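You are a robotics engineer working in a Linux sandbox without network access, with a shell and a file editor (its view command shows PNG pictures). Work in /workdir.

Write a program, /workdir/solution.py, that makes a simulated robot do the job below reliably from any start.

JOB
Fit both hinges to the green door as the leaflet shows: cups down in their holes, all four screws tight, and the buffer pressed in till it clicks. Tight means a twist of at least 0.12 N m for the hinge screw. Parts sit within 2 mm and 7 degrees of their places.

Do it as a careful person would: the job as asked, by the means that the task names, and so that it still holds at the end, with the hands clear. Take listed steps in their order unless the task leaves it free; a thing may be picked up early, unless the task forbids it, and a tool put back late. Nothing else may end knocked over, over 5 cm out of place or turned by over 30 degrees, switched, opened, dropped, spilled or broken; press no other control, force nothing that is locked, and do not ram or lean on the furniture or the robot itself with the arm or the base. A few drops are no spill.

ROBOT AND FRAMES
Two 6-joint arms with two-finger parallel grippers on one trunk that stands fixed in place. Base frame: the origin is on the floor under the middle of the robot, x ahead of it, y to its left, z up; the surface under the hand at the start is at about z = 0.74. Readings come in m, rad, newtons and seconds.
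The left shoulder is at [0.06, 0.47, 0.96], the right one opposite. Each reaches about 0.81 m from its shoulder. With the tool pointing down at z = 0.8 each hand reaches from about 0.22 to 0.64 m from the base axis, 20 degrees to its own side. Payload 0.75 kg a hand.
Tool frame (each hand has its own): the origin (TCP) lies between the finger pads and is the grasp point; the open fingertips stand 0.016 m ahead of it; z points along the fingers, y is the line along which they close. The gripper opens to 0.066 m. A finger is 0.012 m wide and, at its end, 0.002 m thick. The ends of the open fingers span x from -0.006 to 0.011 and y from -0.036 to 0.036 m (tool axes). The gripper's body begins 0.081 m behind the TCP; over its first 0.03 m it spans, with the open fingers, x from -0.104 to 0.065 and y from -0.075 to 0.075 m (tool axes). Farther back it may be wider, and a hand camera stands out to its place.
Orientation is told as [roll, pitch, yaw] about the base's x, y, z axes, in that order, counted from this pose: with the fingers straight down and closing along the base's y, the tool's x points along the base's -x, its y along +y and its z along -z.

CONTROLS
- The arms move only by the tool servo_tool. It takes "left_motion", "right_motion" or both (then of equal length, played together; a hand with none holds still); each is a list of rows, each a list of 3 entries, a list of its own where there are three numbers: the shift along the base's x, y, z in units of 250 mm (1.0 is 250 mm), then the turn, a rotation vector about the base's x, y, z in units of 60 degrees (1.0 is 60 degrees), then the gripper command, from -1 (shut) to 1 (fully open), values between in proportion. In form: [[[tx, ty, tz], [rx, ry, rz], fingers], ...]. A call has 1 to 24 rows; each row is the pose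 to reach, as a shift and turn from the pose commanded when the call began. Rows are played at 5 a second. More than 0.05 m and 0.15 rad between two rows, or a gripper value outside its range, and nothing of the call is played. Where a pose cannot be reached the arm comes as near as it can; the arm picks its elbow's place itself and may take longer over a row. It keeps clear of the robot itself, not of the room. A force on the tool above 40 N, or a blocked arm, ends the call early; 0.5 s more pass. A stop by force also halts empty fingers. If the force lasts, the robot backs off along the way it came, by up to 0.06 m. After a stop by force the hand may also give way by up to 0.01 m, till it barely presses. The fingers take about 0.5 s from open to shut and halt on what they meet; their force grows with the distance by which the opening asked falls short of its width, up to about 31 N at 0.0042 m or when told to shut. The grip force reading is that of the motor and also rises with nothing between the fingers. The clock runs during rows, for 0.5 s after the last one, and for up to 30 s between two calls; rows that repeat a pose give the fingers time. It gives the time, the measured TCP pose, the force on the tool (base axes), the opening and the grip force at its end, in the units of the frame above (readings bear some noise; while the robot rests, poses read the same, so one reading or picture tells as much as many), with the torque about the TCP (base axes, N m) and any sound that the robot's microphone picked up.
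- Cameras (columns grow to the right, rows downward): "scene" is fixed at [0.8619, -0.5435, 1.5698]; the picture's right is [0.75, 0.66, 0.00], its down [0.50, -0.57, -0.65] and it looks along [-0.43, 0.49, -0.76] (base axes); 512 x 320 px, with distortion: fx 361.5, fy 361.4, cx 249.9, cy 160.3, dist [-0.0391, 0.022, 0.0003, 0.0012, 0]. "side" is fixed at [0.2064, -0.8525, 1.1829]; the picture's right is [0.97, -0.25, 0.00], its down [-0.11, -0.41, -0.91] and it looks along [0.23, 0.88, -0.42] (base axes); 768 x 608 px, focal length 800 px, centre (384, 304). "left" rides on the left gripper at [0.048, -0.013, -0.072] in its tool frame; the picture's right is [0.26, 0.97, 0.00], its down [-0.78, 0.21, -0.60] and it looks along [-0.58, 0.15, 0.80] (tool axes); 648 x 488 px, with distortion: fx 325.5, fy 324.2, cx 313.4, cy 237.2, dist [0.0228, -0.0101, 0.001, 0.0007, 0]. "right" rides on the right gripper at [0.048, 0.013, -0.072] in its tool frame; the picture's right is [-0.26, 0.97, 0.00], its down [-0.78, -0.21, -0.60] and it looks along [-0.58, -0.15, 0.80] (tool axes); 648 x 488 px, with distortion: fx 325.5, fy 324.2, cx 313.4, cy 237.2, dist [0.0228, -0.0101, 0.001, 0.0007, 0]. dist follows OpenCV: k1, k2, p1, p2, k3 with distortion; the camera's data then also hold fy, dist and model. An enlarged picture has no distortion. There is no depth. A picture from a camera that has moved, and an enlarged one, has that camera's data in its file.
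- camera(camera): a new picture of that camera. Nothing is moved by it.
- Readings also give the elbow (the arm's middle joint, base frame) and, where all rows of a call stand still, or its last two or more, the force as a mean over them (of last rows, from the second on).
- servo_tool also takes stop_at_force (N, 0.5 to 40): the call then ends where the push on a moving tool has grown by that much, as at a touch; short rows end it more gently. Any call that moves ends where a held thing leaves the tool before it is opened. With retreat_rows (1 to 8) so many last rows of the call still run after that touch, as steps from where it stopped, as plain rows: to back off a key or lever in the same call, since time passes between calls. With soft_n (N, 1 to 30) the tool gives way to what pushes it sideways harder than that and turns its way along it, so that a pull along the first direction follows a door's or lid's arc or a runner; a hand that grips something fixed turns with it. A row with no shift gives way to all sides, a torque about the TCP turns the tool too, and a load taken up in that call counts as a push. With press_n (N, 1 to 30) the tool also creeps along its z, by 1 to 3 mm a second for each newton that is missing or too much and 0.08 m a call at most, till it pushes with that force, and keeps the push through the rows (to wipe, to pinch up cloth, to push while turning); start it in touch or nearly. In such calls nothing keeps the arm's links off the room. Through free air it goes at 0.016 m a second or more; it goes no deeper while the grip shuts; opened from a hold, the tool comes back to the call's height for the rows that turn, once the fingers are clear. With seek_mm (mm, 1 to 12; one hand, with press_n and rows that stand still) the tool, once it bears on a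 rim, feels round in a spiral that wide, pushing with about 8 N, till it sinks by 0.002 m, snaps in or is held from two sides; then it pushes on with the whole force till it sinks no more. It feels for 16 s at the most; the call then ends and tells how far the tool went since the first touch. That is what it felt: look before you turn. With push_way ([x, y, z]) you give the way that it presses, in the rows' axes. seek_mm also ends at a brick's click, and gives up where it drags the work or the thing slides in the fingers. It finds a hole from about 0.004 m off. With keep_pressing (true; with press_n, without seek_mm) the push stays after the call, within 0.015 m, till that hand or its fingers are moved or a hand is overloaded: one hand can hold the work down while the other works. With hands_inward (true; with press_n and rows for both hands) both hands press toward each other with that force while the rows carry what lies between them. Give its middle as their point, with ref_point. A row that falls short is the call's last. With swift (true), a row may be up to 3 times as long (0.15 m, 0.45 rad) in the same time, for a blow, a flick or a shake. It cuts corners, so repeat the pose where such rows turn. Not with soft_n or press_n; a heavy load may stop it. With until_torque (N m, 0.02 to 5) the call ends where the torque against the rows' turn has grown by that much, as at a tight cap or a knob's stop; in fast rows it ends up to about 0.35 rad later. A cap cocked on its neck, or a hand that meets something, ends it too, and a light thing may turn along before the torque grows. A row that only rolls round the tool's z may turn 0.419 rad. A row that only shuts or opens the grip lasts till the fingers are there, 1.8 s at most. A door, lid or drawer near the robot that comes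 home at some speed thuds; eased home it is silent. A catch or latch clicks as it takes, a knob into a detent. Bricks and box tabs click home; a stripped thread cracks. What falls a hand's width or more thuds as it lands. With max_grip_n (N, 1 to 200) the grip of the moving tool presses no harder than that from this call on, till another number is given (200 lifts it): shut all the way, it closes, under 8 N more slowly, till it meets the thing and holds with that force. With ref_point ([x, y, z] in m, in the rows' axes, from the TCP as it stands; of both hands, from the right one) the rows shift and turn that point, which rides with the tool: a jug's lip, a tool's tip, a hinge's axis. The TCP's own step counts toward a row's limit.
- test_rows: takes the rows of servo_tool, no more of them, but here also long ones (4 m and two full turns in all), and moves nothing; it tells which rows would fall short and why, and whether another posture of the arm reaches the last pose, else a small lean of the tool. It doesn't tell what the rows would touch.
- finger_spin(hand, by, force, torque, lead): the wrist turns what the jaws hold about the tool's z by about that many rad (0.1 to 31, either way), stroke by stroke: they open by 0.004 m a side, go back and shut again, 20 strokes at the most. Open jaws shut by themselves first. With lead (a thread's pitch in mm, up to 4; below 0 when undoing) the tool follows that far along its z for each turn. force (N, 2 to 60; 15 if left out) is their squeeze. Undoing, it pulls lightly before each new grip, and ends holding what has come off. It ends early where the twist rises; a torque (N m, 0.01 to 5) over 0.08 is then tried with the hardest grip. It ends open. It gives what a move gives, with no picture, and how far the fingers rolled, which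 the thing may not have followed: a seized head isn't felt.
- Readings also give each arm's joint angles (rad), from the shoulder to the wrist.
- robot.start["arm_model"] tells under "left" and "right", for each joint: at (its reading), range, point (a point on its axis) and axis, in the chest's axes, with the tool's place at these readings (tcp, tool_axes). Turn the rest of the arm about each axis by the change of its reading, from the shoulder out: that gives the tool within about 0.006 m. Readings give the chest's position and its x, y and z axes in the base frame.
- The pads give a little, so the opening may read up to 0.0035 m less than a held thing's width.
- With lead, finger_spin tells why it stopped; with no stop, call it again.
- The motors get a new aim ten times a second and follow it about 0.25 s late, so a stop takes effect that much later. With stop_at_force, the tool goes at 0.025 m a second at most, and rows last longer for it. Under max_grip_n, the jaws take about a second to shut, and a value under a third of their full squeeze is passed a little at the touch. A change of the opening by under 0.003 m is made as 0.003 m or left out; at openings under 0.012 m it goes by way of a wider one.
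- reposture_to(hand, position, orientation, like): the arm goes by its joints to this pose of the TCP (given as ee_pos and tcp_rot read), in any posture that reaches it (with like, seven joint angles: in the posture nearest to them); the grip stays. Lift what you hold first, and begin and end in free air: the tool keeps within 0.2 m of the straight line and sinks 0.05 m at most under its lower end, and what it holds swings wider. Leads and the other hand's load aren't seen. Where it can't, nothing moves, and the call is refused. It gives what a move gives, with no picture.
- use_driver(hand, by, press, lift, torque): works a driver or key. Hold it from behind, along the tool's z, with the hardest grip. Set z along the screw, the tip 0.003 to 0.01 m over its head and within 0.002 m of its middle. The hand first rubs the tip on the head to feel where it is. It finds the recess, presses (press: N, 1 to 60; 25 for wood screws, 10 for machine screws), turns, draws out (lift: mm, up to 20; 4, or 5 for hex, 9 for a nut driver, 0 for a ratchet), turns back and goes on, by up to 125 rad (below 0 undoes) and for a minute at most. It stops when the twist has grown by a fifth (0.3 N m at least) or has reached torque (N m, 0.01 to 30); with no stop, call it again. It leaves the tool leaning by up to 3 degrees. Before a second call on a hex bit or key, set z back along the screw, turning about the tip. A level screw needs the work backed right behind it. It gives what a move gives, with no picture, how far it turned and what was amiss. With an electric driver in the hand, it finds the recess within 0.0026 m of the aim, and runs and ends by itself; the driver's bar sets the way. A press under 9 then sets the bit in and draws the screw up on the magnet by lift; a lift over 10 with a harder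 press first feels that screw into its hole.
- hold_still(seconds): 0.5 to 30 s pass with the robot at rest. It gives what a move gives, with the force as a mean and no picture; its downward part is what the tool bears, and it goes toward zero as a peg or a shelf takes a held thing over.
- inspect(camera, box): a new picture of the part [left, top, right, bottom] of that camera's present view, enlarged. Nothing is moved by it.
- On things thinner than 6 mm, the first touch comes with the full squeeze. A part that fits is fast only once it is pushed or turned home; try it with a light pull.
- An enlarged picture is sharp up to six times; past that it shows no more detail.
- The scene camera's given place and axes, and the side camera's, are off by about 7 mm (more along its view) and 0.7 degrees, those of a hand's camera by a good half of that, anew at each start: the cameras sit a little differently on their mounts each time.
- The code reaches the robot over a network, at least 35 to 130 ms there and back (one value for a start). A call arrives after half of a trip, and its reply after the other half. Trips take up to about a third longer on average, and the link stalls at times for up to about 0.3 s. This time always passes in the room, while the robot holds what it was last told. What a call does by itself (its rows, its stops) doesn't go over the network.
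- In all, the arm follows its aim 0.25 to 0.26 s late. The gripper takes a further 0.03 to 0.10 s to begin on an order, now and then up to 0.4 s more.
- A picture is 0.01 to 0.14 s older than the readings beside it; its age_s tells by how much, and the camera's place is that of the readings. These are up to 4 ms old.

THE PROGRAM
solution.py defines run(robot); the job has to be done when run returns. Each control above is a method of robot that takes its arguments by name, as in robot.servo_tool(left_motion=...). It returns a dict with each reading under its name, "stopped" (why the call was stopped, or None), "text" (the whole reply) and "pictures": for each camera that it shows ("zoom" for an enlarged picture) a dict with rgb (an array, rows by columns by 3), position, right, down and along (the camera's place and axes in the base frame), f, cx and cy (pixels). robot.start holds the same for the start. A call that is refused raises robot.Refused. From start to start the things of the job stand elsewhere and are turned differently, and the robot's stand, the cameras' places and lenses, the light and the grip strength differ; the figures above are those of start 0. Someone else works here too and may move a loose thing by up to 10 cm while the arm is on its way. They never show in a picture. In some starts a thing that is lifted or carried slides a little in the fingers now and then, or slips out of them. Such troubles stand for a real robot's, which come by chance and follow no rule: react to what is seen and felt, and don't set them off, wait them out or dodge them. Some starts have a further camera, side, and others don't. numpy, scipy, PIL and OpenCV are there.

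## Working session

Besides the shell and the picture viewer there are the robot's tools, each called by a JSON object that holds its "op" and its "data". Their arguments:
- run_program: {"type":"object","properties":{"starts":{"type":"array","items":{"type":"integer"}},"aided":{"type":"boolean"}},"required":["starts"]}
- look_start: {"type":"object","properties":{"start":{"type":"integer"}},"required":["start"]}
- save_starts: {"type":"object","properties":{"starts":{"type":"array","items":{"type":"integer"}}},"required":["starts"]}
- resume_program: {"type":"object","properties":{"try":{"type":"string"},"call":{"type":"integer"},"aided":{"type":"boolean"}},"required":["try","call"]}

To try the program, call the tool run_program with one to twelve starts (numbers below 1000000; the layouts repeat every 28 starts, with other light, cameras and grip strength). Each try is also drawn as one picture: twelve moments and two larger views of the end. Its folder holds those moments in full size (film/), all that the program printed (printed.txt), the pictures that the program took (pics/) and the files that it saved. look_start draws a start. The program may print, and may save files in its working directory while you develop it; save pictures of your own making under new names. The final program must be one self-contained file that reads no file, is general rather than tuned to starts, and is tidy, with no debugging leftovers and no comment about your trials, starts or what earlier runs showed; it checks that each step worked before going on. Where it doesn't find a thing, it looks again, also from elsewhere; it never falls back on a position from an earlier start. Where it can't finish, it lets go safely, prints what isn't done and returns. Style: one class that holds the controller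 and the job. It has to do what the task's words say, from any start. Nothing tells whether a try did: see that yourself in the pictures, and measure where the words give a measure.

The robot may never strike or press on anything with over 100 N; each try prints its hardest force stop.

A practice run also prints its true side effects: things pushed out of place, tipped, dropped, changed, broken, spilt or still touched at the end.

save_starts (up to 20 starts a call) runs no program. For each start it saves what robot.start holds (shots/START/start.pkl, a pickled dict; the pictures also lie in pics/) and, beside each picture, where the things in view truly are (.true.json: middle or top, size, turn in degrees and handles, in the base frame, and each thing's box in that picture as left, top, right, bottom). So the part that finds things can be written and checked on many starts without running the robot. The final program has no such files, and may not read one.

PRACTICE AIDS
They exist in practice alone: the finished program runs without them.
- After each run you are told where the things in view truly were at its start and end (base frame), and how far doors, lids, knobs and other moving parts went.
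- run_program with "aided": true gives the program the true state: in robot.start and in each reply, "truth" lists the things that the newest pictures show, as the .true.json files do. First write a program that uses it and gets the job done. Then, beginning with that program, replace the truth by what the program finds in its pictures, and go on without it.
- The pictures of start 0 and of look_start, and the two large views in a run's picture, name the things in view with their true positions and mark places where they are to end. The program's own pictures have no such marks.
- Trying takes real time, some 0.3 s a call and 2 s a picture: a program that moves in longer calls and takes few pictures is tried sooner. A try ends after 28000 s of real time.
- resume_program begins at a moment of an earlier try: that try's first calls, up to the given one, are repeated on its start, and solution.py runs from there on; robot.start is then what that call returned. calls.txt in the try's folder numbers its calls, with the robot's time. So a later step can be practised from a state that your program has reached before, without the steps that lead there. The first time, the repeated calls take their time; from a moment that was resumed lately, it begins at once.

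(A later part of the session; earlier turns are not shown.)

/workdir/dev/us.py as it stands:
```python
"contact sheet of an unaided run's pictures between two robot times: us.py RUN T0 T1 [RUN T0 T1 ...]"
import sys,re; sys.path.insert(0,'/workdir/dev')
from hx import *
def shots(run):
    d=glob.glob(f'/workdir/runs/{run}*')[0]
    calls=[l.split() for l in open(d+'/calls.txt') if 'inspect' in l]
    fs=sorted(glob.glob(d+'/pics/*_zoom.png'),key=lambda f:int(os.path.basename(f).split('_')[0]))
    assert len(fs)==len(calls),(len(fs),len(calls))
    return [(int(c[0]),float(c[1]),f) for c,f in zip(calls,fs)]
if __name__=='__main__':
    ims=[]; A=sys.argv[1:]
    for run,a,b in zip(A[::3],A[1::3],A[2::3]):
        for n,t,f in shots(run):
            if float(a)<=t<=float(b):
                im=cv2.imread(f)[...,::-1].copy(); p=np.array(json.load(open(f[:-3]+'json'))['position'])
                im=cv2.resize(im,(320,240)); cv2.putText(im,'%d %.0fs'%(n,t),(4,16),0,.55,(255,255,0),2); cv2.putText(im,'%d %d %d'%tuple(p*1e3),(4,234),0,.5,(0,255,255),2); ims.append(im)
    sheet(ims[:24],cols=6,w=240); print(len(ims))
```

View /workdir/runs/072_start1042/film.png

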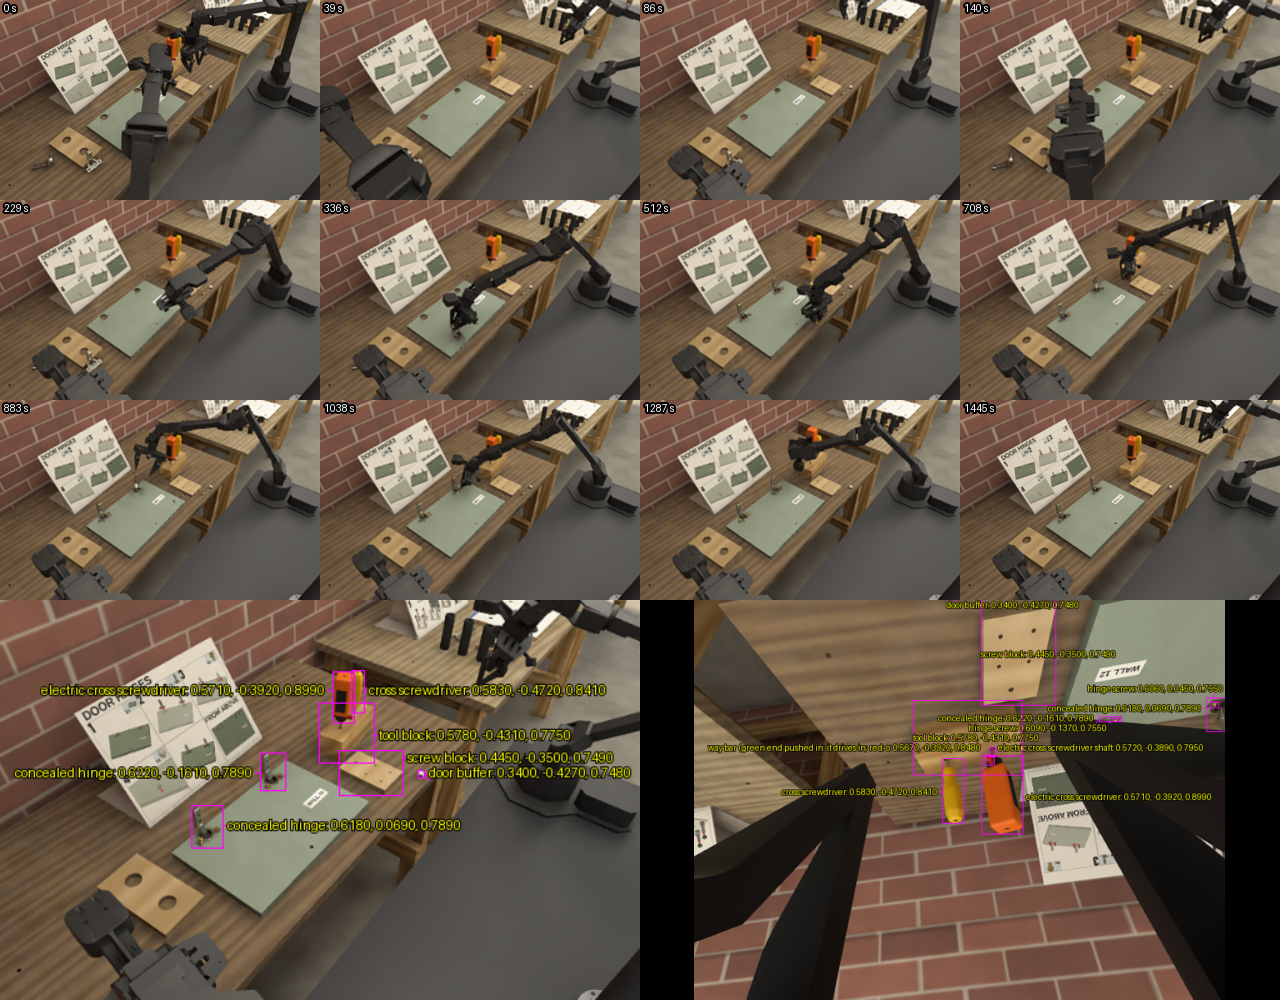

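```bash
cd /workdir; cat src/f_handle.py
```

```text
    # ---- choosing grips

    def grip_costs(self, thing, poses, lift, boxes, least=0.003, part=slice(None)):
        """Postures and costs, by arm, pose and grip, for taking or leaving a thing at some poses."""
        kind = thing.kind
        tools = runs(kind, poses[:, None] @ np.array([grip.tool for grip in kind.grips]), lift)
        joints, cost = np.zeros((2, *tools.shape[:3], 6)), np.zeros((2, *tools.shape[:2]))
        for opening in {grip.opening for grip in kind.grips}:
            group = np.array([grip.opening == opening for grip in kind.grips])
            for a, arm in enumerate(self.arms):
                joints[a][:, group], cost[a][:, group] = self.postures(
                    arm, tools[:, group], hand_balls(opening)[part], boxes, (least, 0.014))
        return joints, cost

    def free_places(self, thing, attitude=None):
        """Poses in which a thing can be laid on the door, at rest or else in some attitude, and the risk of each."""
        kind = thing.kind
        ways = [(kind.rests[k], risk) for k, risk in kind.places.items()] if attitude is None else [(attitude, 0)]
        if kind.round and attitude is None and thing.pose[2, 2] < -0.9:      # held by the stem, it cannot lie flat
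            ways += [(ry(100 * DEG), 0.5), (ry(np.pi), 1)]
        spots = [(x, y, 3 * (x + self.drawn[0] < -0.12)) for x, y in SPOTS]      # near the table's edge, it might fall
        places, risk = map(np.array, zip(*((self.door.pose @ resting(kind, rz(angle) @ way, x, y, 0), risk + brink)
                                           for x, y, brink in spots for angle in circle(16) for way, risk in ways)))
        hulls, boxes = spread(places, kind.hull), self.obstacles(thing, self.door, self.unseen)
        free = np.all([box_distance(hulls, *box).min(1) > 0.03 for box in boxes], 0)
        return places[free], risk[free]

    def prospects(self, thing, targets, lift):
        """Places on the door to lay a thing down, and the cost still to come from each place and each grip."""
        kind, boxes = thing.kind, self.obstacles(thing)
        own = np.array([grip.cost for grip in kind.grips])
        direct = self.grip_costs(thing, np.array(targets), lift, boxes)[1].min(1)
        direct[:, [not grip.fine for grip in kind.grips]] = np.inf
        places, risk = self.free_places(thing)
        tall = [(pose, half) for pose, half in boxes if pose[2, 3] > TABLE + BOARD + 0.02]
        cost = self.grip_costs(thing, places, kind.lift, tall, part=slice(-11, None, 2))[1]
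        balls = hand_balls(kind.grips[0].opening)
        for k, grip in enumerate(kind.grips):
            heights = (places @ grip.tool)[:, 2] @ np.c_[balls[:, :3], np.ones(len(balls))].T - balls[:, 3]
            cost[:, :, k] += shortfall(heights.min(1) + 0.004 - TABLE - BOARD, 0.014, 0.003)
        from_grip = direct
        for _ in range(3):
            from_place = (cost + own + from_grip[:, None]).min((0, 2)) + risk + REGRIP
            from_grip = np.minimum(direct, (cost + from_place[:, None]).min(1))
        return places, from_place, from_grip + own

    def choose_grip(self, thing, from_grip):
        """The arm, the grip, the tool's pose and the drawn-back posture with which to take a thing.

        Grips like those that have been tried cost more.  Where there is no other way, the fingers may graze something.
        """
        poses, extra = stances(thing)
        tools = poses[:, None] @ np.array([grip.tool for grip in thing.kind.grips])
        extra = extra[:, None] + sum(1.5 * np.exp(-((tools - tool)[..., :3, :] ** 2 @ [2.5, 2.5, 2.5, 400]).sum(2))
                                     for tool in thing.tried)
        for least in (0.003, 0.0, -0.003)[:1 + thing.misses]:
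            joints, cost = self.grip_costs(thing, poses, self.lift(thing), self.obstacles(thing), least)
            cost = cost + from_grip[:, None] + extra
            a, p, g = np.unravel_index(cost.argmin(), cost.shape)
            if np.isfinite(cost[a, p, g]):
                return self.arms[a], thing.kind.grips[g], tools[p, g], joints[a, p, g, 1]
        thing.lost, thing.stranded, thing.misses = True, thing.misses > 1, thing.misses + 1
        raise RuntimeError(f"no grip brings the {thing.kind.name} to its place")

    def choose_pose(self, arm, poses, lift, extra=0.0):
        """Cost, pose and lifted posture of the best of some poses for the held thing."""
        tools = runs(arm.held.kind, np.array(poses) @ inv(arm.grip.hold), lift)
        joints, cost = self.postures(arm, tools, hand_balls(arm.grip.opening), self.obstacles())
        best = np.argmin(cost + extra)
        return (cost + extra)[best], poses[best], joints[best, 2]

    def lift(self, thing):
        """How far a thing has to rise to come free."""
        return DRAW if thing.kind is DRIVER and thing.pose[2, 2] > 0.9 else thing.kind.lift

    # ---- taking and leaving things

    def in_block(self, thing):
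        return thing is self.driver and thing.pose[2, 2] > 0.9 and norm((thing.pose - self.block.pose)[:2, 3]) < 0.03

    def holder(self, thing):
        return next((arm for arm in self.arms if arm.held is thing), None)

    def take(self, thing, from_grip):
        """Grip a thing and lift it; nothing is taken if the last look shows it elsewhere."""
        kind = thing.kind
        arm, grip, planned, joints = self.choose_grip(thing, from_grip)
        self.travel(arm, joints, grip.opening)
        if not self.look_at(arm, thing):
            thing.misses += 1
            return
        goal = min(stances(thing)[0] @ grip.tool, key=lambda tool: norm(offset(tool, planned)[3:]))
        if norm(offset(goal, planned, grip.point) * np.repeat([1, 0.05], 3)) > 0.012:
            return
        way, far, deep = (-UP, 0.012, 0.002) if kind.round else (goal[:3, 2], 0.02, 0)
        short = shift(-way * far) @ goal
        self.line(arm, short)
        thing.tried.append(goal)
        if self.settle(arm, short, grip.point, way, 2) and self.arrive(arm, goal, grip.point, way, deep):
            self.fingers(arm, 0, LIGHTLY if kind.round and not grip.fine else FIRMLY)
        thinnest = 0.002 if kind is SCREW and not grip.fine else 0.65 * grip.span - 0.0015
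        missed = arm.opening or not thinnest < self.width(arm) < 1.35 * grip.span + 0.0015
        askew = kind is DRIVER and self.width(arm) > grip.span + 0.0003 * (1 + thing.misses)
        if missed or askew:
            thing.misses += 1
            self.fingers(arm, grip.opening)
            self.line(arm, shift(0, 0, 0.01) @ goal @ shift(0, 0, -kind.back))
            if not missed:                                # a handle caught by its corners has turned part of the way
                thing.tried.pop()
                self.look_at(arm, thing)
            return
        slip = untwist(shift(-grip.point) @ inv(self.tool(arm)) @ goal @ shift(grip.point)) * [0, 1, 0, 1, 0, 1]
        arm.grip = Record(**vars(grip), width=self.width(arm), first_score=0,
                          hold=shift(grip.point) @ twist(slip) @ shift(-grip.point) @ inv(grip.tool))
        arm.held, thing.seat, thing.fast, thing.pushed, thing.stranded = thing, None, False, False, False
        if self.in_block(thing):
            self.draw_out(arm)
        else:
            self.lift_off(arm)
        self.check_hold(arm)

    def lift_off(self, arm):
        """Lift the thing that has just been gripped; if it does not come along, let it go."""
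        thing, height = arm.held, self.tool(arm)[2, 3]
        self.rise(arm, thing.kind.lift)
        if self.tool(arm)[2, 3] < height + 0.006:
            self.let_go(arm)
            thing.lost = self.door.lost = True
            raise RuntimeError(f"the {thing.kind.name} is stuck")

    def draw_out(self, arm):
        """Draw the held driver out of its block in short steps, lest a lagging joint cock it in the hole."""
        start, mouth, height, stuck = self.tool(arm), shift(carry(self.block.pose, MOUTH)), 0, 0
        with suppress(RuntimeError):
            for _ in range(20):
                lean = turn(2 * DEG * bool(stuck) * carry(rz(2.2 * stuck), [1, 0, 0]))
                self.shove(arm, mouth @ lean @ inv(mouth) @ shift(0, 0, height + 0.012) @ start)
                gain = self.tool(arm)[2, 3] - start[2, 3] - height
                height, stuck = height + gain, stuck + (gain < 0.004)
                if height > MOUTH[2]:
                    return self.rise(arm, DRAW - height)
        if arm.held:
            self.let_go(arm)
        self.driver.lost = True
        raise RuntimeError("the driver sticks in its block")

    def check_hold(self, arm, picture=None):
        """See how the held thing sits in the fingers; returns whether that could be seen.

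        In a picture of its own, a thing that fits much worse than at first is sought where it may have slid.
        """
        kind, grip, search_wide = shaded(arm.held.kind), arm.grip, picture is None
        picture = picture or self.picture(arm, carry(self.tool(arm) @ grip.hold, kind.middle), 1.3 * kind.size + 0.015)
        if kind.round:
            picture = Record(**{**vars(picture), "blinds": [], "cache": {}})
        pose, about = picture.tool @ grip.hold, picture.tool @ shift(grip.point)
        doubt = [0.1, 0.1, 0.1, 0.002, 0.0007, 0.001] if kind.round else [0.02, 0.05, 0.02, 0.002, 0.0005, 0.002]
        if kind.round and not search_wide:                # at its hole it is only pushed along its axis, or pivots
            about, doubt = pose @ shift(carry(inv(grip.hold), grip.point)), [0.1, 0.1, 0.1, 0.0002, 0.0005, 0.002]
        windows = np.array([4, 3, 2, 1.3, 0.8, 0.6]) * kind.reach
        fit = track(picture, kind, pose, doubt, windows, about)
        if fit.score < max(0.7 * grip.first_score, 0.5):
            guesses = [about @ shift(carry(ry(angle), [0.003 * kind.reach, 0, 0])) @ inv(about) @ pose
                       for angle in circle(6)]
            guesses += [about @ ry(pivot * DEG) @ inv(about) @ pose for pivot in both_ways(12, 24, 36) if kind.round]
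            fit = max([fit] + [track(picture, kind, guess, doubt, windows, about) for guess in guesses],
                      key=lambda fit: fit.score)
        if search_wide and fit.score < 0.7 * grip.first_score:
            down = about[:3, 1] * about[2, 1] - UP
            guesses = [shift(down * far) @ about @ ry(pivot * DEG) @ inv(about) @ pose
                       for far in np.linspace(-0.1, 0.45, 15) * kind.size for pivot in both_ways(0, 15, 30)[1:]]
            slid = max((track(picture, kind, guess, doubt, windows, about) for guess in guesses
                        if min(box_distance(about[:3, 3], guess @ at, half) for at, half in kind.boxes) < 0.005),
                       key=lambda fit: fit.score, default=fit)
            if slid.score > max(0.8 * grip.first_score, fit.score + 0.15):
                fit = slid
        just_taken, grip.first_score = not grip.first_score, grip.first_score or max(fit.score, 0.35)
        if fit.score > max(0.55 * grip.first_score, 0.3):
            grip.hold = inv(picture.tool) @ fit.pose
            outward = (carry(grip.hold @ grip.tool, grip.point) - grip.point) @ [0.88, 0, 0.47]
            shallow = just_taken and outward > 0.0004 + 0.0003 * len(arm.held.tried)
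            if kind is SCREW and grip.fine and (shallow or outward < -0.0023):       # its head is near the pads' edge
                grip.fine = False
                self.ease_grip(arm)
            return True
        grip.fine = grip.fine and not search_wide
        return False

    def let_go(self, arm):
        """Ease the arm, open the fingers and draw the hand back."""
        thing = arm.held
        self.push(arm, self.tool(arm), arm.grip.point, 0, rows=1)
        tool = self.tool(arm)
        thing.pose, arm.held = tool @ arm.grip.hold, None
        self.fingers(arm, arm.grip.opening)
        self.line(arm, shift(0, 0, 0.004) @ tool @ shift(0, 0, -thing.kind.back))

    def look_at(self, arm, thing):
        """See where a thing is that should be before the open hand; returns whether it was there."""
        middle = carry(thing.pose, thing.kind.middle)
        picture = self.picture(arm, middle, 1.3 * thing.kind.size + 0.02)
        if self.refine(picture, thing):
            return True
        thing.seat = None
        self.rise(arm, 0.03)
        self.find_again(thing)
        return False

    def set_down(self, arm, places, extra=0.0):
        """Lay the held thing down at the best of some places, let it go and see how it has come to rest.

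        A small thing that has twisted in the fingers is let go as it hangs, and left to tip over.
        """
        thing = arm.held
        if thing.kind.round:
            self.ease_grip(arm)
        for _ in range(3):
            choices = [(shift(0, 0, drop) @ places, extra) for drop in (0, 0.006, 0.014)]
            if thing.kind.round:
                poses, risk = self.free_places(thing, DOWN @ ry(-35 * DEG) @ arm.grip.hold)
                choices[2:2] = [(shift(0, 0, drop) @ poses, risk) for drop in (0, 0.006)]
            for poses, risk in choices:
                cost, pose, joints = self.choose_pose(arm, poses, thing.kind.lift, risk)
                if np.isfinite(cost):
                    break
            else:
                raise RuntimeError(f"there is no room to lay the {thing.kind.name} down")
            if self.carry_to(arm, joints):
                break
        goal, point = pose @ inv(arm.grip.hold), carry(arm.grip.hold, thing.kind.middle)
        self.line(arm, shift(0, 0, 0.008) @ goal)
        self.settle(arm, shift(0, 0, 0.008) @ goal, point, tries=1)
        self.dab(arm, goal, point, deep=0.003)
        self.let_go(arm)
        self.look_at(arm, thing)

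    def set_aside(self, arm):
        """Lay the held thing down on the door wherever that is easy; failing that, the driver goes into its block."""
        places, risk = self.free_places(arm.held)
        side = sum(np.sign(thing.pose[1, 3]) for thing in self.things if thing.stranded)     # leave the way to it free
        try:
            self.set_down(arm, places, risk + 15 * side * places[:, 1, 3])
        except RuntimeError:
            if arm.held is not self.driver:
                raise
            self.stow_driver()

    def carry_to(self, arm, joints):
        """Carry the held thing to a posture; returns whether it still sits in the fingers much as it did."""
        before = arm.grip.hold
        self.travel(arm, joints)
        self.check_hold(arm)
        change = offset(before, arm.grip.hold)
        return norm(change[:3]) < 0.006 and norm(change[3:]) < 8 * DEG

    def bring(self, thing, targets, lift, radius=0):
        """Carry a thing to just over one of some poses, laying it down and taking it anew as needed.

        With a radius, it stops where the camera has that much of the door round the place in sight.
        """
        for _ in range(12):
            arm = self.holder(thing)
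            if not arm:
                self.prepare(thing)
                self.take(thing, self.prospects(thing, targets(), lift)[2])
                continue
            cost, pose, joints = self.choose_pose(arm, targets(), lift, 0 if arm.grip.fine else np.inf)
            if cost > REGRIP:
                places, from_place, _ = self.prospects(thing, targets(), lift)
                detour = self.choose_pose(arm, places, thing.kind.lift, from_place)[0]
                if detour <= cost:
                    self.set_down(arm, places, from_place if np.isfinite(detour) else 0)
                    continue
            if self.carry_to(arm, self.vantage(arm, joints, pose[:3, 3], radius) if radius else joints):
                thing.tried = []
                return arm, pose
        raise RuntimeError(f"the {thing.kind.name} does not come into a grip that serves")

    def prepare(self, thing):
        """Empty the hands, and find a thing that has gone astray."""
        for arm in self.arms:
            if arm.held:
                self.set_aside(arm)
        if thing.lost:
            self.find_again(thing)

    def vantage(self, arm, posture, place, radius):
        """A posture near a given one in which neither the hand nor its load hides a place on the door."""
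        here = forward(arm.side, posture)
        steps = np.array([[0, 0, 0]] + [carry(rz(angle), [far, 0, up]) for far in (0.03, 0.06, 0.09, 0.12)
                                        for up in (0, 0.02) for angle in circle(12)])
        tools = np.array([[shift(step) @ here, here] for step in steps])
        joints, cost = self.postures(arm, tools, self.balls(arm), self.obstacles(), near=posture)
        cost[abs(joints[:, 1] - posture).max(1) > 0.5] = np.inf
        screens = finger_solids(np.eye(4), arm.grip.width) + solids(arm.held.kind, arm.grip.hold)
        camera, ring = arm.mount @ arm.camera, place + lathe((radius / MM, 0), sides=8)
        for i, tool in enumerate(tools[:, 0]):
            points = carry(inv(tool), ring)
            x, y, z = carry(inv(camera), points).T
            out_of_sight = hidden(points, camera[:3, 3], screens) | (abs(x) > 0.85 * z) | (abs(y) > 0.65 * z)
            cost[i] += 10 * norm(steps[i]) + 4 * out_of_sight.mean()
        return joints[cost.argmin(), 0] if cost.argmin() else posture

    def sight_door(self, arm, place, radius):
        """With a thing in hand, see just where a place on the door is."""
        picture = self.picture(arm, place, 0.05 + 3 * radius)
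        if not (self.fit_door(picture, place) or self.fit_door(picture, place, 2.5)):
            self.door.lost = True
            for hinge in self.fitted(HINGE):              # or else a loose hinge there has been knocked out
                if norm(hinge.pose[:3, 3] - place) < 0.04:
                    hinge.lost = not any(screw and screw.fast for screw in self.screws_in(hinge.seat))
            raise RuntimeError("the door is not where it was")
```

```bash
cd /workdir; sed -n 1,2p src/g_job.py; sed -n 225,354p src/g_job.py; sed -n 453,569p src/g_job.py
```

```text
    # ---- the door

    # ---- screws and buffer

    def close_up(self, arm, hole):
        """A picture of a hole and of all the flange that lies on it."""
        cup = min((cup[:3, 3] for cup in CUPS + [BUFFER_HOLE]), key=lambda middle: norm(middle - hole[:3, 3]))
        return self.picture(arm, carry(self.door.pose, 0.3 * hole[:3, 3] + 0.7 * cup) + 0.008 * UP, 0.075)

    def tip_over(self, arm, hole, level=None):
        """Where the held thing's tip is from a hole, by one picture of both; None if the tip is not seen.

        A slanting view cannot tell near from high, so either the door's level is given or the tip rests on the door.
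        """
        picture = self.close_up(arm, hole)
        seen = self.check_hold(arm, picture)
        tip, sight = (picture.tool @ arm.grip.hold)[:3, 3], (self.door.pose @ hole - picture.pose)[:3, 3]
        level = np.clip(tip[2], TABLE + BOARD - 0.004, TABLE + BOARD + 0.004) if level is None else level
        self.move_door(shift(sight * (level - self.door.pose[2, 3]) / sight[2]) @ self.door.pose)
        place = carry(self.door.pose, hole[:3, 3])
        if arm.held.kind is BUFFER:                       # close by, it hides its hole
            found = self.fit_hole(picture, [(BUFFER, picture.tool @ arm.grip.hold)]) or norm(tip - place) < 0.012
        else:
            found = any(self.fit_door(picture, place, loose, level=level) for loose in (0.5, 2.0))
        self.door.lost = not found
        return tip - carry(self.door.pose, hole[:3, 3]) if seen else None

    def eye_over(self, hole):
        """Where the hinge's eye is from the pilot hole under it; zero for a hole without one."""
        place = carry(self.door.pose, hole[:3, 3])
        eyes = [carry(hinge.pose, eye) - place for hinge in self.fitted(HINGE) for eye in EYES]
        return next((eye * LEVEL for eye in eyes if norm(eye) < 0.015), 0 * UP)

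    def stand(self, kind, hole):
        """Stand a screw or the buffer upright in the mouth of its hole."""
        thing = self.next_part(kind, hole)
        if not (thing.lost or self.holder(thing)) and norm((thing.pose - self.door.pose @ hole)[:2, 3]) < 0.012:
            thing.seat = hole                             # it was found so near that it may stand there after all
            self.look_again(thing)
            if thing.seat is not None:
                return
        arm, pose = self.bring(thing, lambda: rolled(self.door.pose @ hole), kind.lift, 0.012)
        seat = inv(self.door.pose) @ pose
        self.sight_door(arm, pose[:3, 3], 0.012)
        try:
            entered = self.feel_for_mouth(arm, hole, seat)
        finally:
            if not arm.held:
                thing.seat = hole
        if not entered:
            self.rise(arm, kind.lift)
            self.set_aside(arm)
            raise RuntimeError(f"the {kind.name} does not find its hole")
        self.let_go(arm)
        thing.seat = hole
        thing.lost = not self.stands(arm, thing)

    def feel_for_mouth(self, arm, hole, seat):
        """Dab the held thing's tip at a hole; returns whether it is seen to have entered."""
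        def goal(aside):
            return shift(aside) @ self.door.pose @ seat @ inv(arm.grip.hold), arm.grip.hold[:3, 3]

        kind, first, bare = arm.held.kind, arm.grip.hold, -0.019 * np.sign(hole[0, 3]) * self.door.pose[:3, 0]
        self.line(arm, goal(bare + 0.012 * UP)[0])
        self.settle(arm, *goal(bare + 0.006 * UP), tries=2)
        self.dab(arm, *goal(bare), deep=0.003)
        self.tip_over(arm, hole)
        level, aligned, caught, unseen_tips = self.door.pose[2, 3], None, UP, 0
        for aside in search(0.001, 0.002):
            pivoted = angle_between(first if aligned is None else aligned, arm.grip.hold)
            if pivoted < 20 * DEG and (aligned is None or pivoted > 5 * DEG):
                self.settle(arm, *goal(0.005 * UP), tries=2)
                self.tip_over(arm, hole, level)
                aligned = arm.grip.hold
            if self.door.lost:
                raise RuntimeError("the hole is not where it was")
            eye = self.eye_over(hole)
            if pivoted > 20 * DEG or unseen_tips > 2 or not arm.grip.fine or norm(eye) > 0.0026:
                break
            self.dab(arm, *goal(0.6 * eye + aside), deep=kind.sink)
            for pressed in (False, True):
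                tip, eye = self.tip_over(arm, hole, level), self.eye_over(hole)
                if tip is None or self.door.lost or tip[2] < kind.mouth[0]:
                    unseen_tips += 1
                    break
                inside = tip[2] < kind.mouth[1]
                leeway = 0.003 if norm(tip - caught) < 0.0007 else 0.0013 + 2.5 * max(-tip[2], 0)
                if inside and norm(eye) < 0.0022 and norm(tip[:2]) < leeway:
                    return True
                caught = tip if inside else UP            # if the next dab leaves it there, the hole holds it
                if inside or pressed or not arm.grip.fine or norm((tip - eye)[:2]) > 0.0013:
                    break
                self.press_on(arm, tip[2] + kind.sink)
        return False

    def stands(self, arm, thing):
        """See whether a screw or the buffer is upright in its hole, and take note of its pose."""
        kind, place = thing.kind, (self.door.pose @ thing.seat)[:3, 3]
        picture = self.close_up(arm, thing.seat)
        self.fit_door(picture, place)
        mouth = self.door.pose @ thing.seat
        others = [(DOOR, self.door.pose)] + [(other.kind, other.pose) for other in self.things if other.kind is HINGE]
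        sunk = thing.pushed or kind is BUFFER
        guesses = [mouth @ shift(0, 0, depth) for depth in ((0, -0.004, -0.008, -0.011) if sunk else (0,))]
        if kind is BUFFER:                                # it hides its hole, so it is the door's best mark there
            guesses = sweep(picture, shaded(kind), guesses[2:3], 0.008) + guesses
        doubt = [0.08, 0.08, 0.001, 0.0008, 0.0008, 0.002 if sunk else 0.0007]
        for guess in guesses:
            fit = track(picture, shaded(kind), guess, doubt, (2.5, 1.5, 1, 0.6), guess, others)
            aside = (fit.pose - mouth)[:3, 3] * LEVEL
            if fit.score > kind.least and fit.pose[2, 2] > 0.96 and norm(aside) < (0.008 if kind is BUFFER else 0.0025):
                self.move_door(shift(aside) @ self.door.pose)
                thing.pose, thing.lost = fit.pose, False
                return True
        return False

    def look_again(self, thing):
        """Find out whether a part is still in its hole, and how it sits there."""
        self.prepare(self.door)
        hole = shift(thing.seat[:3, 3])
        for chance in (0, 2):
            if chance:
                self.find_door()
            if thing.kind is HINGE:
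                if self.seated(thing, hole, chance):
                    return
            else:
                place = (self.door.pose @ hole)[:3, 3] + 0.008 * UP
                if self.stands(self.look_from_above(place, (50, 40, 60), chance=chance, but=thing), thing):
                    return
        thing.seat = None

    def stow_driver(self):
        """Put the driver back into its block."""
        arm, pose = self.bring(self.driver, lambda: rolled(self.block.pose, both_ways(0, 6, 12, 18)), DRAW)
        mouth, seat = carry(self.block.pose, MOUTH), inv(self.block.pose) @ pose
        picture = self.picture(arm, mouth, 0.12)
        fit = track(picture, BLOCK_ALONE, self.block.pose, [1e-4, 1e-4, 0.03, 0.004, 0.004, 0.0006],
                    (8, 5, 3, 1.5, 0.8), shift(mouth), [(DRIVER, picture.tool @ arm.grip.hold)])
        if fit.count > 15:
            self.block.pose = fit.pose
        goal, point = self.block.pose @ seat @ inv(arm.grip.hold), arm.grip.hold[:3, 3]
        self.settle(arm, shift(MOUTH + 0.007 * UP) @ goal, point, tries=2)
        for aside in search(0.003, 0.006):
            miss = self.dab(arm, shift(aside + MOUTH) @ goal, point, deep=0.008)
            if miss[2] < -0.005:
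                break
        else:
            self.rise(arm, 0.02)
            raise RuntimeError("the bit does not find the hole in the block")
        with suppress(RuntimeError):                      # where the shaft binds, it slides down once it is let go
            self.line(arm, shift(aside + 0.004 * UP) @ goal, 0.008)
            self.push(arm, shift(aside) @ goal, point, 4)
        if arm.held:
            self.let_go(arm)
        self.driver.pose = shift(self.block.pose[:3, 3]) @ rz(heading(pose))
        self.look_at(arm, self.driver)
        if not self.stowed():
            raise RuntimeError("the driver does not stand in its block")

    def stowed(self):
        return self.in_block(self.driver) and not (self.driver.lost or self.holder(self.driver))

    # ---- the whole job

    def next_part(self, kind, seat):
        """The loose part of a kind that is to go to a seat: the one in hand, or else the nearest easy one."""
        place = (self.door.pose @ seat)[:3, 3]
        return min((thing for thing in self.things if thing.kind is kind and thing.seat is None),
                   key=lambda thing: (not self.holder(thing), norm(thing.pose[:3, 3] - place) + 0.1 * thing.misses))

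    def fitted(self, *kinds):
        """The things of some kinds that are in a hole."""
        return [thing for thing in self.things if thing.seat is not None and any(thing.kind is kind for kind in kinds)]

    def part_in(self, seat):
        parts = self.fitted(HINGE, SCREW, BUFFER)
        return next((thing for thing in parts if norm((thing.seat - seat)[:2, 3]) < 0.005), None)

    def pending(self):
        """What is still to be done, in order: each a description, a method and its arguments."""
        if not self.surveyed:
            return [("find the parts and the tools", self.survey)]
        looks = [("find the door", self.find_door)] * self.door.lost
        looks += [(f"see whether a {thing.kind.name} is in its hole", self.look_again, thing)
                  for thing in self.things if thing.lost and thing.seat is not None]
        work = [(f"fit hinge {i + 1}", self.fit_hinge, cup) for i, cup in enumerate(CUPS) if not self.hinge_fits(cup)]
        screws = [self.part_in(pilot) for pilot in PILOTS]
        steps = [(f"set screw {i + 1}", self.stand, SCREW, PILOTS[i]) for i in (2, 0, 3, 1) if not screws[i]]
        steps += [(f"tighten screw {i + 1}", self.drive, PILOTS[i])
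                  for i in range(4) if screws[i] and not screws[i].fast]
        work += sorted(steps, key=lambda step: self.failures[step[0]] >= TRIES / 2)
        if work and overreach(self.door.pose) > (0.025 if self.part_in(CUPS[0]) else 0.011):
            work.insert(0, ("draw the door within reach", self.draw_door_near))
        for thing in self.things:
            x, y, _ = carry(inv(self.door.pose), thing.pose[:3, 3])
            if work and thing.stranded and x > 0.05 and abs(y) < 0.25:
                work.insert(0, (f"get at a {thing.kind.name} by the door's far edge", self.make_room, thing))
        if not self.stowed():
            work.append(("put the driver back", self.stow_driver))
        if norm(self.drawn) > 0.04:
            work.append(("shift the door back", self.push_door_back))
        buffer = self.part_in(BUFFER_HOLE)
        if not buffer:
            work.append(("set the buffer", self.stand, BUFFER, BUFFER_HOLE))
        if not (buffer and buffer.fast):
            work.append(("press the buffer in", self.press_buffer))
        return looks + work

    def attempt(self, method, *arguments):
        """Try a step and return whether it worked; if not, say why and get the hands clear."""
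        try:
            method(*arguments)
            return True
        except (RuntimeError, ValueError) as trouble:
            print("  trouble:", trouble)
            for arm in self.arms:
                if not arm.parked:
                    with suppress(RuntimeError):
                        self.rise(arm, DRAW if arm.held is self.driver else 0.03)
            return False

    def run(self):
        """Do the first pending step again and again; a chore that keeps failing does not hold up the job."""
        chores = (self.stow_driver, self.make_room, self.push_door_back)
        for _ in range(STEPS):
            steps = [step for step in self.pending() if self.failures[step[0]] < TRIES or step[1] not in chores]
            if not steps or self.failures[steps[0][0]] == TRIES or self.readings["t"] > PATIENCE:
                break
            description, *step = steps[0]
            print(f"{self.readings['t']:.0f} s: {description}")
            self.failures[description] += not self.attempt(*step)
        self.finish()

    def finish(self):
        """Leave the table in order and the hands clear, and tell what is not done."""
        for _, method, *_ in self.pending():
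            if method in (self.stow_driver, self.push_door_back):
                self.attempt(method)
        for arm in self.arms:
            if arm.held:
                self.attempt(self.set_aside, arm)
            self.attempt(self.park, arm)
        undone = [description for description, *_ in self.pending()]
        print("Not done: " + ", ".join(undone) if undone else "The hinges, their screws and the buffer are fitted.")


def run(robot):
    Fitter(robot).run()
```

```bash
cd /workdir; sed -n 1,69p src/e_look.py; sed -n 120,286p src/e_look.py; sed -n 379,408p src/e_look.py
```

```text
    # ---- looking

    def snapshot(self, camera, box):
        data = self.call("inspect", camera=camera, box=box.astype(int).tolist())["pictures"]["zoom"]
        return Record(rgb=np.asarray(data["rgb"]), f=data["f"], centre=np.array([data["cx"], data["cy"]]),
                      pose=camera_pose(data), blinds=[], cache={})

    def picture(self, arm, point=None, size=None):
        """A picture from a hand's camera, enlarged to a field of some size round a point."""
        rows, columns = arm.lens["rgb"].shape[:2]
        width, middle = columns, np.array([columns, rows]) / 2
        if point is not None:
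            x, y, z = carry(inv(self.tool(arm) @ arm.mount @ arm.camera), point)
            if z < 0.02:
                raise RuntimeError("the place to be seen is not before the camera")
            middle = np.array([x, y]) / z * arm.lens["f"] + [arm.lens["cx"], arm.lens["cy"]]
            width = np.clip(arm.lens["f"] * size / z * columns / rows, columns / 6, columns)
        span = np.array([width, width * rows / columns])
        corner = np.clip(middle - span / 2, 0, [columns, rows] - span)
        picture = self.snapshot(arm.name, np.r_[corner, corner + span])
        read = picture.pose @ inv(arm.camera)
        arm.zero = arm.zero + 0.15 * np.clip(offset(self.read_pose(arm), read), -0.0015, 0.0015)
        picture.read = nearest(arm.side, read, self.joints(arm) - arm.bias)
        picture.opening, picture.tint = self.width(arm) + (0.002 if arm.held else 0), arm.tint
        return self.place_picture(arm, picture)

    def overview(self):
        """A picture of the whole table from the fixed camera."""
        picture = self.snapshot("scene", np.r_[0, 0, self.robot.start["pictures"]["scene"]["rgb"].shape[1::-1]])
        picture.tint = table_tint([picture], SIDES.values())
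        return picture

    def place_picture(self, arm, picture):
        picture.tool = forward(arm.side, picture.read + arm.bias)
        picture.pose = picture.tool @ arm.mount @ arm.camera
        picture.blinds = finger_solids(picture.tool, picture.opening)
        return picture

    def viewpoint(self, arm, point, distance, tilts, azimuths=circle(12), roll=None, chance=0.0, but=None):
        """Cost and posture of the best view of a point between the open fingertips; the first tilt is the best."""
        looks = np.array([shift(point) @ rz(a) @ ry(-t * DEG) @ DOWN for a in azimuths for t in tilts])
        extra = np.tile(abs(np.subtract(tilts, tilts[0])) / 30, len(azimuths)) + chance * self.rng.random(len(looks))
        lines = spread(looks, np.outer(np.arange(0.012, distance, 0.012), -UP))
        for box in self.obstacles(but, self.unseen):
            extra += 2 * (box_distance(lines, *box).min(1) < 0.002)
        sight = inv(arm.mount @ arm.camera @ rx(7 * DEG) @ shift(0, 0, distance))
        tools = looks[:, None] @ np.array([rz(angle) @ sight for angle in circle(16)])
        joints, cost = self.postures(arm, tools[:, :, None], hand_balls(OPEN), self.obstacles(), (0.015, 0.04))
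        cost += extra[:, None] + (0 if roll is None else 0.5 * abs(joints[:, :, 0, 5] - roll))
        best = np.unravel_index(cost.argmin(), cost.shape)
        return cost[best], joints[best][0]

    def look_from_above(self, point, tilts=(10, 0, 25, 40, 55), closest=0.22, **options):
        """Bring the best placed camera over a point; returns its arm."""
        views = [(*self.viewpoint(arm, point, distance, tilts, **options), arm, extra)
                 for arm in self.arms if not arm.held
                 for distance, extra in ((closest, 0), (closest + 0.08, 0.4), (0.42, 1))]
        cost, joints, arm, _ = min(views, key=lambda view: view[0] + view[3] + 0.5 * view[2].parked)
        if not np.isfinite(cost):
            raise RuntimeError("a place cannot be seen from anywhere")
        self.travel(arm, joints)
        return arm

    def add_view(self, arm, point, distance, tilts, azimuths, roll):
        cost, joints = self.viewpoint(arm, point, distance, tilts, np.multiply(azimuths, DEG * arm.side), roll)
        if np.isfinite(cost):
            self.travel(arm, joints)
            arm.views.append(self.picture(arm))

        self.table = self.door.pose

    def level(self, points, margin=0.0):
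        """Height of the surface under points (x, y), with the door and the blocks taken wider by a margin."""
        height = np.full(np.shape(points)[:-1], TABLE)
        for thing in [self.door, *self.things]:
            if thing.kind.flat:
                local = (points - thing.pose[:2, 3]) @ thing.pose[:2, :2]
                height[(abs(local) < thing.kind.corners.max(0)[:2] + margin).all(-1)] = TABLE + BOARD
                for well in thing.kind.wells:
                    height[norm(local - well[:2], axis=-1) < CUP_RADIUS - margin] -= CUP_DEPTH
        return height

    def gap(self, kind, pose):
        """How far a pose floats over the surface, or below zero, how far it is sunk into it."""
        points = carry(pose, kind.points)
        least, most = ((points[:, 2] - self.level(points[:, :2], margin)).min() for margin in (0.006, -0.006))
        return np.clip(0, least, most)

    def ground(self, picture, kind, pose):
        """The pose slid along its line of sight until it touches the surface."""
        middle = carry(pose, kind.middle)
        return shift(on_level(picture, project(picture, middle), middle[2] - self.gap(kind, pose)) - middle) @ pose

    def suspects(self, kind, pictures, but=None):
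        """Places that look like a thing of this kind and hold nothing known, with their merits."""
        points = np.dstack([PLAN, self.level(PLAN) + kind.size / 7])
        tall = [planes for thing in self.things if thing.kind is LEAFLET for planes in solids(LEAFLET, thing.pose)]
        pixels = [project(picture, points) for picture in pictures]
        seen = [sample(unhindered(picture), at)
                * ~hidden(points.reshape(-1, 3), picture.pose[:3, 3], tall).reshape(at.shape[:2])
                for picture, at in zip(pictures, pixels)]
        merit = sum(weight * sample(likeness(picture, kind, self.door.pose), at)
                    for picture, at, weight in zip(pictures, pixels, seen)) / (sum(seen) + 0.3)
        around = np.ones((int(kind.size / CELL / 3) * 2 + 5,) * 2)
        peaks = (merit > 0.05) & (merit == cv2.dilate(merit, around)) & self.on_table(points)
        points, merit = points[peaks], merit[peaks]
        for thing in self.things:
            if thing is not but and not thing.kind.flat and not (kind is SCREW and thing.kind is HINGE):
                for pose, half in thing.kind.boxes:
                    merit *= box_distance(points, thing.pose @ pose, half) > 0.008
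        return [(merit[i], points[i]) for i in np.argsort(-merit) if merit[i] > 0]

    def on_table(self, points):
        """Whether points are over the table, and not over the leaflet's foot."""
        x, y, _ = np.moveaxis(carry(inv(self.table), points), -1, 0)
        free = (x > -0.2) & (x < 0.45) & (abs(y) < 0.59)
        for thing in self.things:
            if thing.kind is LEAFLET:
                x, y, _ = np.moveaxis(carry(inv(thing.pose), points), -1, 0)
                free &= (x < 0.01) | (abs(y) > 0.2)
        return free

    def follow_edges(self, picture, thing, kind, pose, doubt, windows):
        """Track a thing in a picture, with regard to what may stand before it."""
        others = [(other.kind, other.pose) for other in [self.door, *self.things] if other is not thing
                  and other.kind.size > 0.05 and not other.lost and norm(other.pose[:2, 3] - pose[:2, 3]) < 0.3]
        fit = track(picture, kind, pose, doubt, windows, others=others)
        if thing.kind is DRIVER:
            fit.score *= is_orange(picture, fit.pose)
        return fit

    def best_fit(self, picture, thing, poses, loose=1.0):
        """The best fit to a picture from some first guesses, as a score and a pose.

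        A usual way of resting is preferred, and a pose that floats or sinks counts for less.
        """
        kind = thing.kind
        windows = np.array([3, 2, 1.3, 0.8, 0.6]) * kind.reach

        def fits(poses, tilt, height):
            doubt = np.r_[tilt, tilt, 0.15, 0.005, 0.005, height] * loose
            return [self.follow_edges(picture, thing, kind if loose > 1 else shaded(kind), pose, doubt, windows)
                    for pose in poses]

        def merit(fit):
            score = fit.score * min(fit.share / (0.35 if loose > 1 else 0.1), 1)
            if kind is HINGE and loose > 1:               # its flange alone fits any straight edge
                score = min(score, fit.evenness + 0.1)
            return score - np.clip(25 * (abs(self.gap(kind, fit.pose)) - 0.002), 0, 0.3)

        def rested(poses):
            poses = [at_rest(kind, pose) for pose in poses]
            return [self.ground(picture, kind, pose) for pose in poses if pose is not None]

        free = sorted(fits(poses, 0.05, 0.003), key=merit)[-3:]
        seated = fits(rested(poses + [fit.pose for fit in free]), 0.003, 0.0007)
        for _ in range(3 * (kind is HINGE and loose > 1)):
            best = max(free, key=merit).pose
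            pivot = shift(best[:3, 3])
            free += fits([self.ground(picture, kind, pivot @ rz(a) @ ry(0.13) @ rz(-a) @ inv(pivot) @ best)
                          for a in circle(6)], 0.05, 0.002)
        return max([(merit(fit), fit.pose) for fit in seated] + [(merit(fit) - 0.08, fit.pose) for fit in free],
                   key=lambda result: result[0])

    def refine(self, picture, thing):
        """Correct a thing's pose from a picture; returns whether it is about where it was thought to be."""
        kind, pivot = thing.kind, shift(carry(thing.pose, thing.kind.middle))
        score, pose = self.best_fit(picture, thing, [thing.pose])
        if score < kind.least + 0.15:
            poses = [pivot @ rz(angle * DEG) @ inv(pivot) @ thing.pose for angle in both_ways(0, 8, 16)[1:]]
            score, pose = max((score, pose), self.best_fit(picture, thing, sweep(picture, kind, poses, 0.01, 3)),
                              key=lambda fit: fit[0])
        if score > kind.least:
            thing.pose = pose
        return score > kind.least

    def examine(self, arm, thing, point, again=False):
        """Look closely round a point for a thing: as it was just seen, resting in a usual way, or leaning."""
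        kind, score, pose = thing.kind, 0, None
        reach = 0.012 + kind.size / 4
        picture = self.picture(arm, point, kind.size + 2 * reach)

        def unknown(pose):
            return not any(alike(picture, kind, pose, other.pose)
                           for other in self.things if other.kind is kind and other is not thing)

        for group in (None, kind.rests, kind.leanings, kind.rests):
            poses = [thing.pose] * again if group is None else [
                resting(kind, rz(angle) @ attitude, *point[:2], self.level(point[:2], -kind.size / 9))
                for attitude in group for angle in circle(36)]
            poses = [*filter(unknown, sweep(picture, kind, poses, reach, 12))] if poses and score < 0.6 else []
            merit, fitted = self.best_fit(picture, thing, poses, 2.0) if poses else (0, None)
            if merit > score and unknown(fitted):
                score, pose = merit, fitted
            if score > 0.3:
                point = carry(pose, kind.middle)
        if kind is BUFFER and pose is not None:           # corners of white paper look much like it
            paper = coloured(picture, "white") * (1 - coloured(picture, "green"))
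            score *= sample(paper, project(picture, carry(pose, kind.middle) + lathe((18, 0)))).mean() < 0.35
        thing.score = score
        if score > kind.least:
            thing.pose = pose
        return score > kind.least

    def confirm(self, thing, sure=0.55):
        """Take a second look, from another side, at a thing that fitted only fairly."""
        middle = carry(thing.pose, thing.kind.middle)
        thing.lost = not self.on_table(middle) or thing.score < sure and not (
            self.examine(self.look_from_above(middle, (25, 10, 40), chance=1.0, but=thing), thing, middle, again=True)
            and norm(carry(thing.pose, thing.kind.middle) - middle) < 0.006 + thing.kind.size / 10)
        return not thing.lost

    def find(self, kind, count):
        """Find so many things of a kind, looking closely at the likeliest places in the views so far."""
        refuted = []
        for attempt in range(12 + 2 * count):
            if sum(thing.kind is kind for thing in self.things) == count:
                return
            suspects = [(merit * (0.3 if self.on_door(point) else 1) * 0.4 ** looks, point, looks)
                        for merit, point in self.suspects(kind, self.views())
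                        for looks in [sum(norm(point - other) < 0.02 for other in refuted)] if looks < 2]
            if not suspects or attempt > count + 3 and attempt % 2:
                arm = self.look_from_above(self.somewhere(), chance=1.0)
                arm.views.append(self.picture(arm))
                continue
            (_, point, looks), thing = max(suspects, key=lambda suspect: suspect[0]), new(kind, None)
            arm = self.look_from_above(point, (30, 40, 20), chance=1.0) if looks else self.look_from_above(point)
            if self.examine(arm, thing, point) and self.confirm(thing):
                self.things.append(thing)
            else:
                refuted.append(point)
        raise RuntimeError(f"a {kind.name} is not found")

    def on_door(self, point):
        return (abs(carry(inv(self.door.pose), point)) < DOOR.corners.max(0) + [0, 0, 1])[:3].all()

    def find_again(self, thing):
        """Search ever wider round the place where a thing was last known to be, and then all over the table."""
        thing.lost = True
        if self.in_block(thing):
            thing.pose = shift(self.block.pose[:3, 3]) @ rz(heading(thing.pose))
            with suppress(RuntimeError):
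                return self.find_driver([])
        known, last, refuted = thing.pose, carry(thing.pose, thing.kind.middle), []
        last[2] = self.level(last[:2]) + thing.kind.size / 7
        for attempt in range(10 if thing.searches < SEARCHES else 0):
            place = last + np.r_[self.rng.normal(0, 0.03 * attempt, 2), 0] if attempt < 6 else self.somewhere()
            with suppress(RuntimeError):
                arm = self.look_from_above(place, chance=min(attempt / 2, 2), but=thing)
                if attempt == 0 and self.examine(arm, thing, place) and self.confirm(thing):
                    return
                suspects = [(merit - norm(point - last) * (attempt < 6), point)
                            for merit, point in self.suspects(thing.kind, [self.picture(arm)], thing)
                            if sum(norm(point - other) < 0.02 for other in refuted) < 2]
                for _, point in sorted(suspects, key=lambda suspect: -suspect[0])[:3]:
                    if self.examine(arm, thing, point) and self.confirm(thing, 0.7):
                        return
                    refuted.append(point)
            thing.pose = known
        thing.searches += 1
        raise RuntimeError(f"a {thing.kind.name} is not found again")

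    def somewhere(self):
        """A place on the table, taken at random."""
        return carry(self.door.pose, self.rng.uniform([-0.15, -0.5, -BOARD], [0.2, 0.5, -BOARD]))
```

```bash
cd /workdir; python dev/us.py 072_start1049 1900 2130
```

```text
39
```

View /workdir/tmp/a.png

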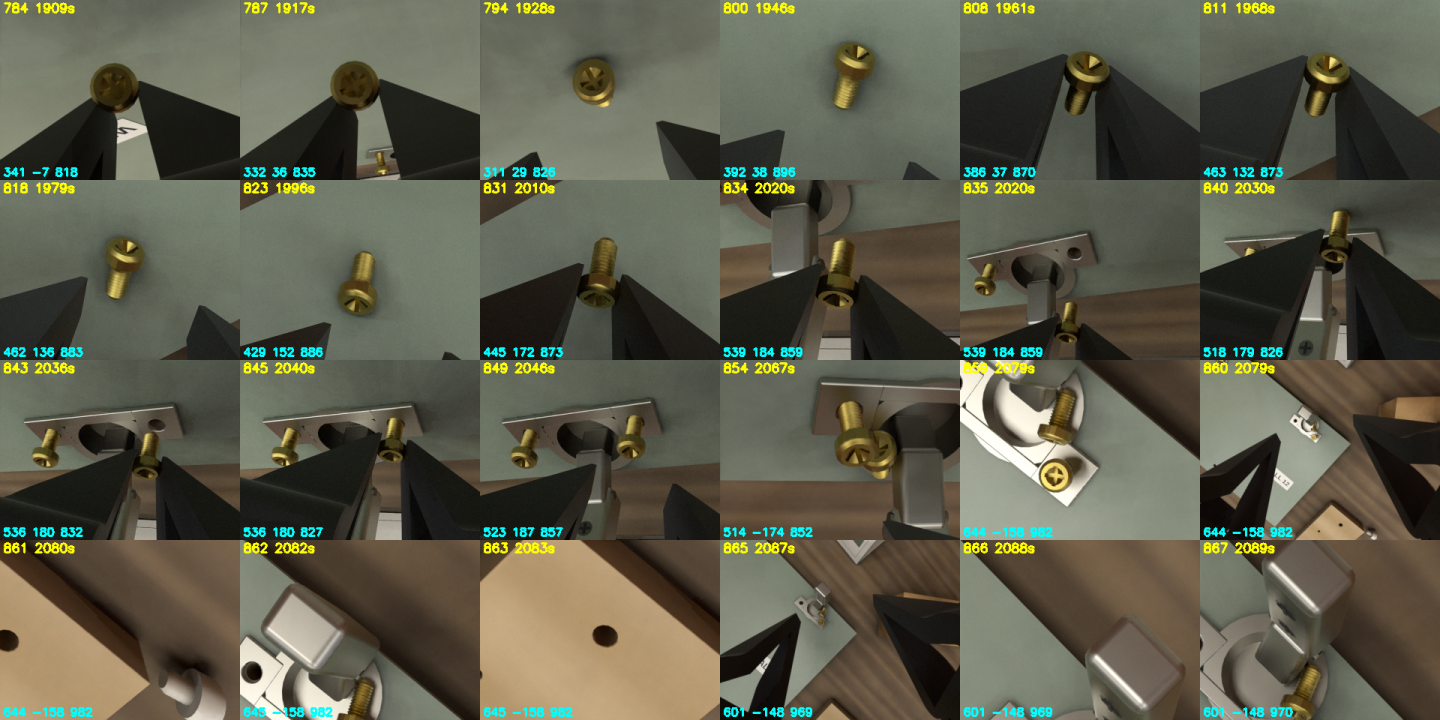

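```bash
cd /workdir; python dev/us.py 072_start1049 511 700; cp tmp/a.png tmp/a1.png;  python dev/us.py 072_start1049 1200 1380; cp tmp/a.png tmp/a2.png
```

```text
13
20
```

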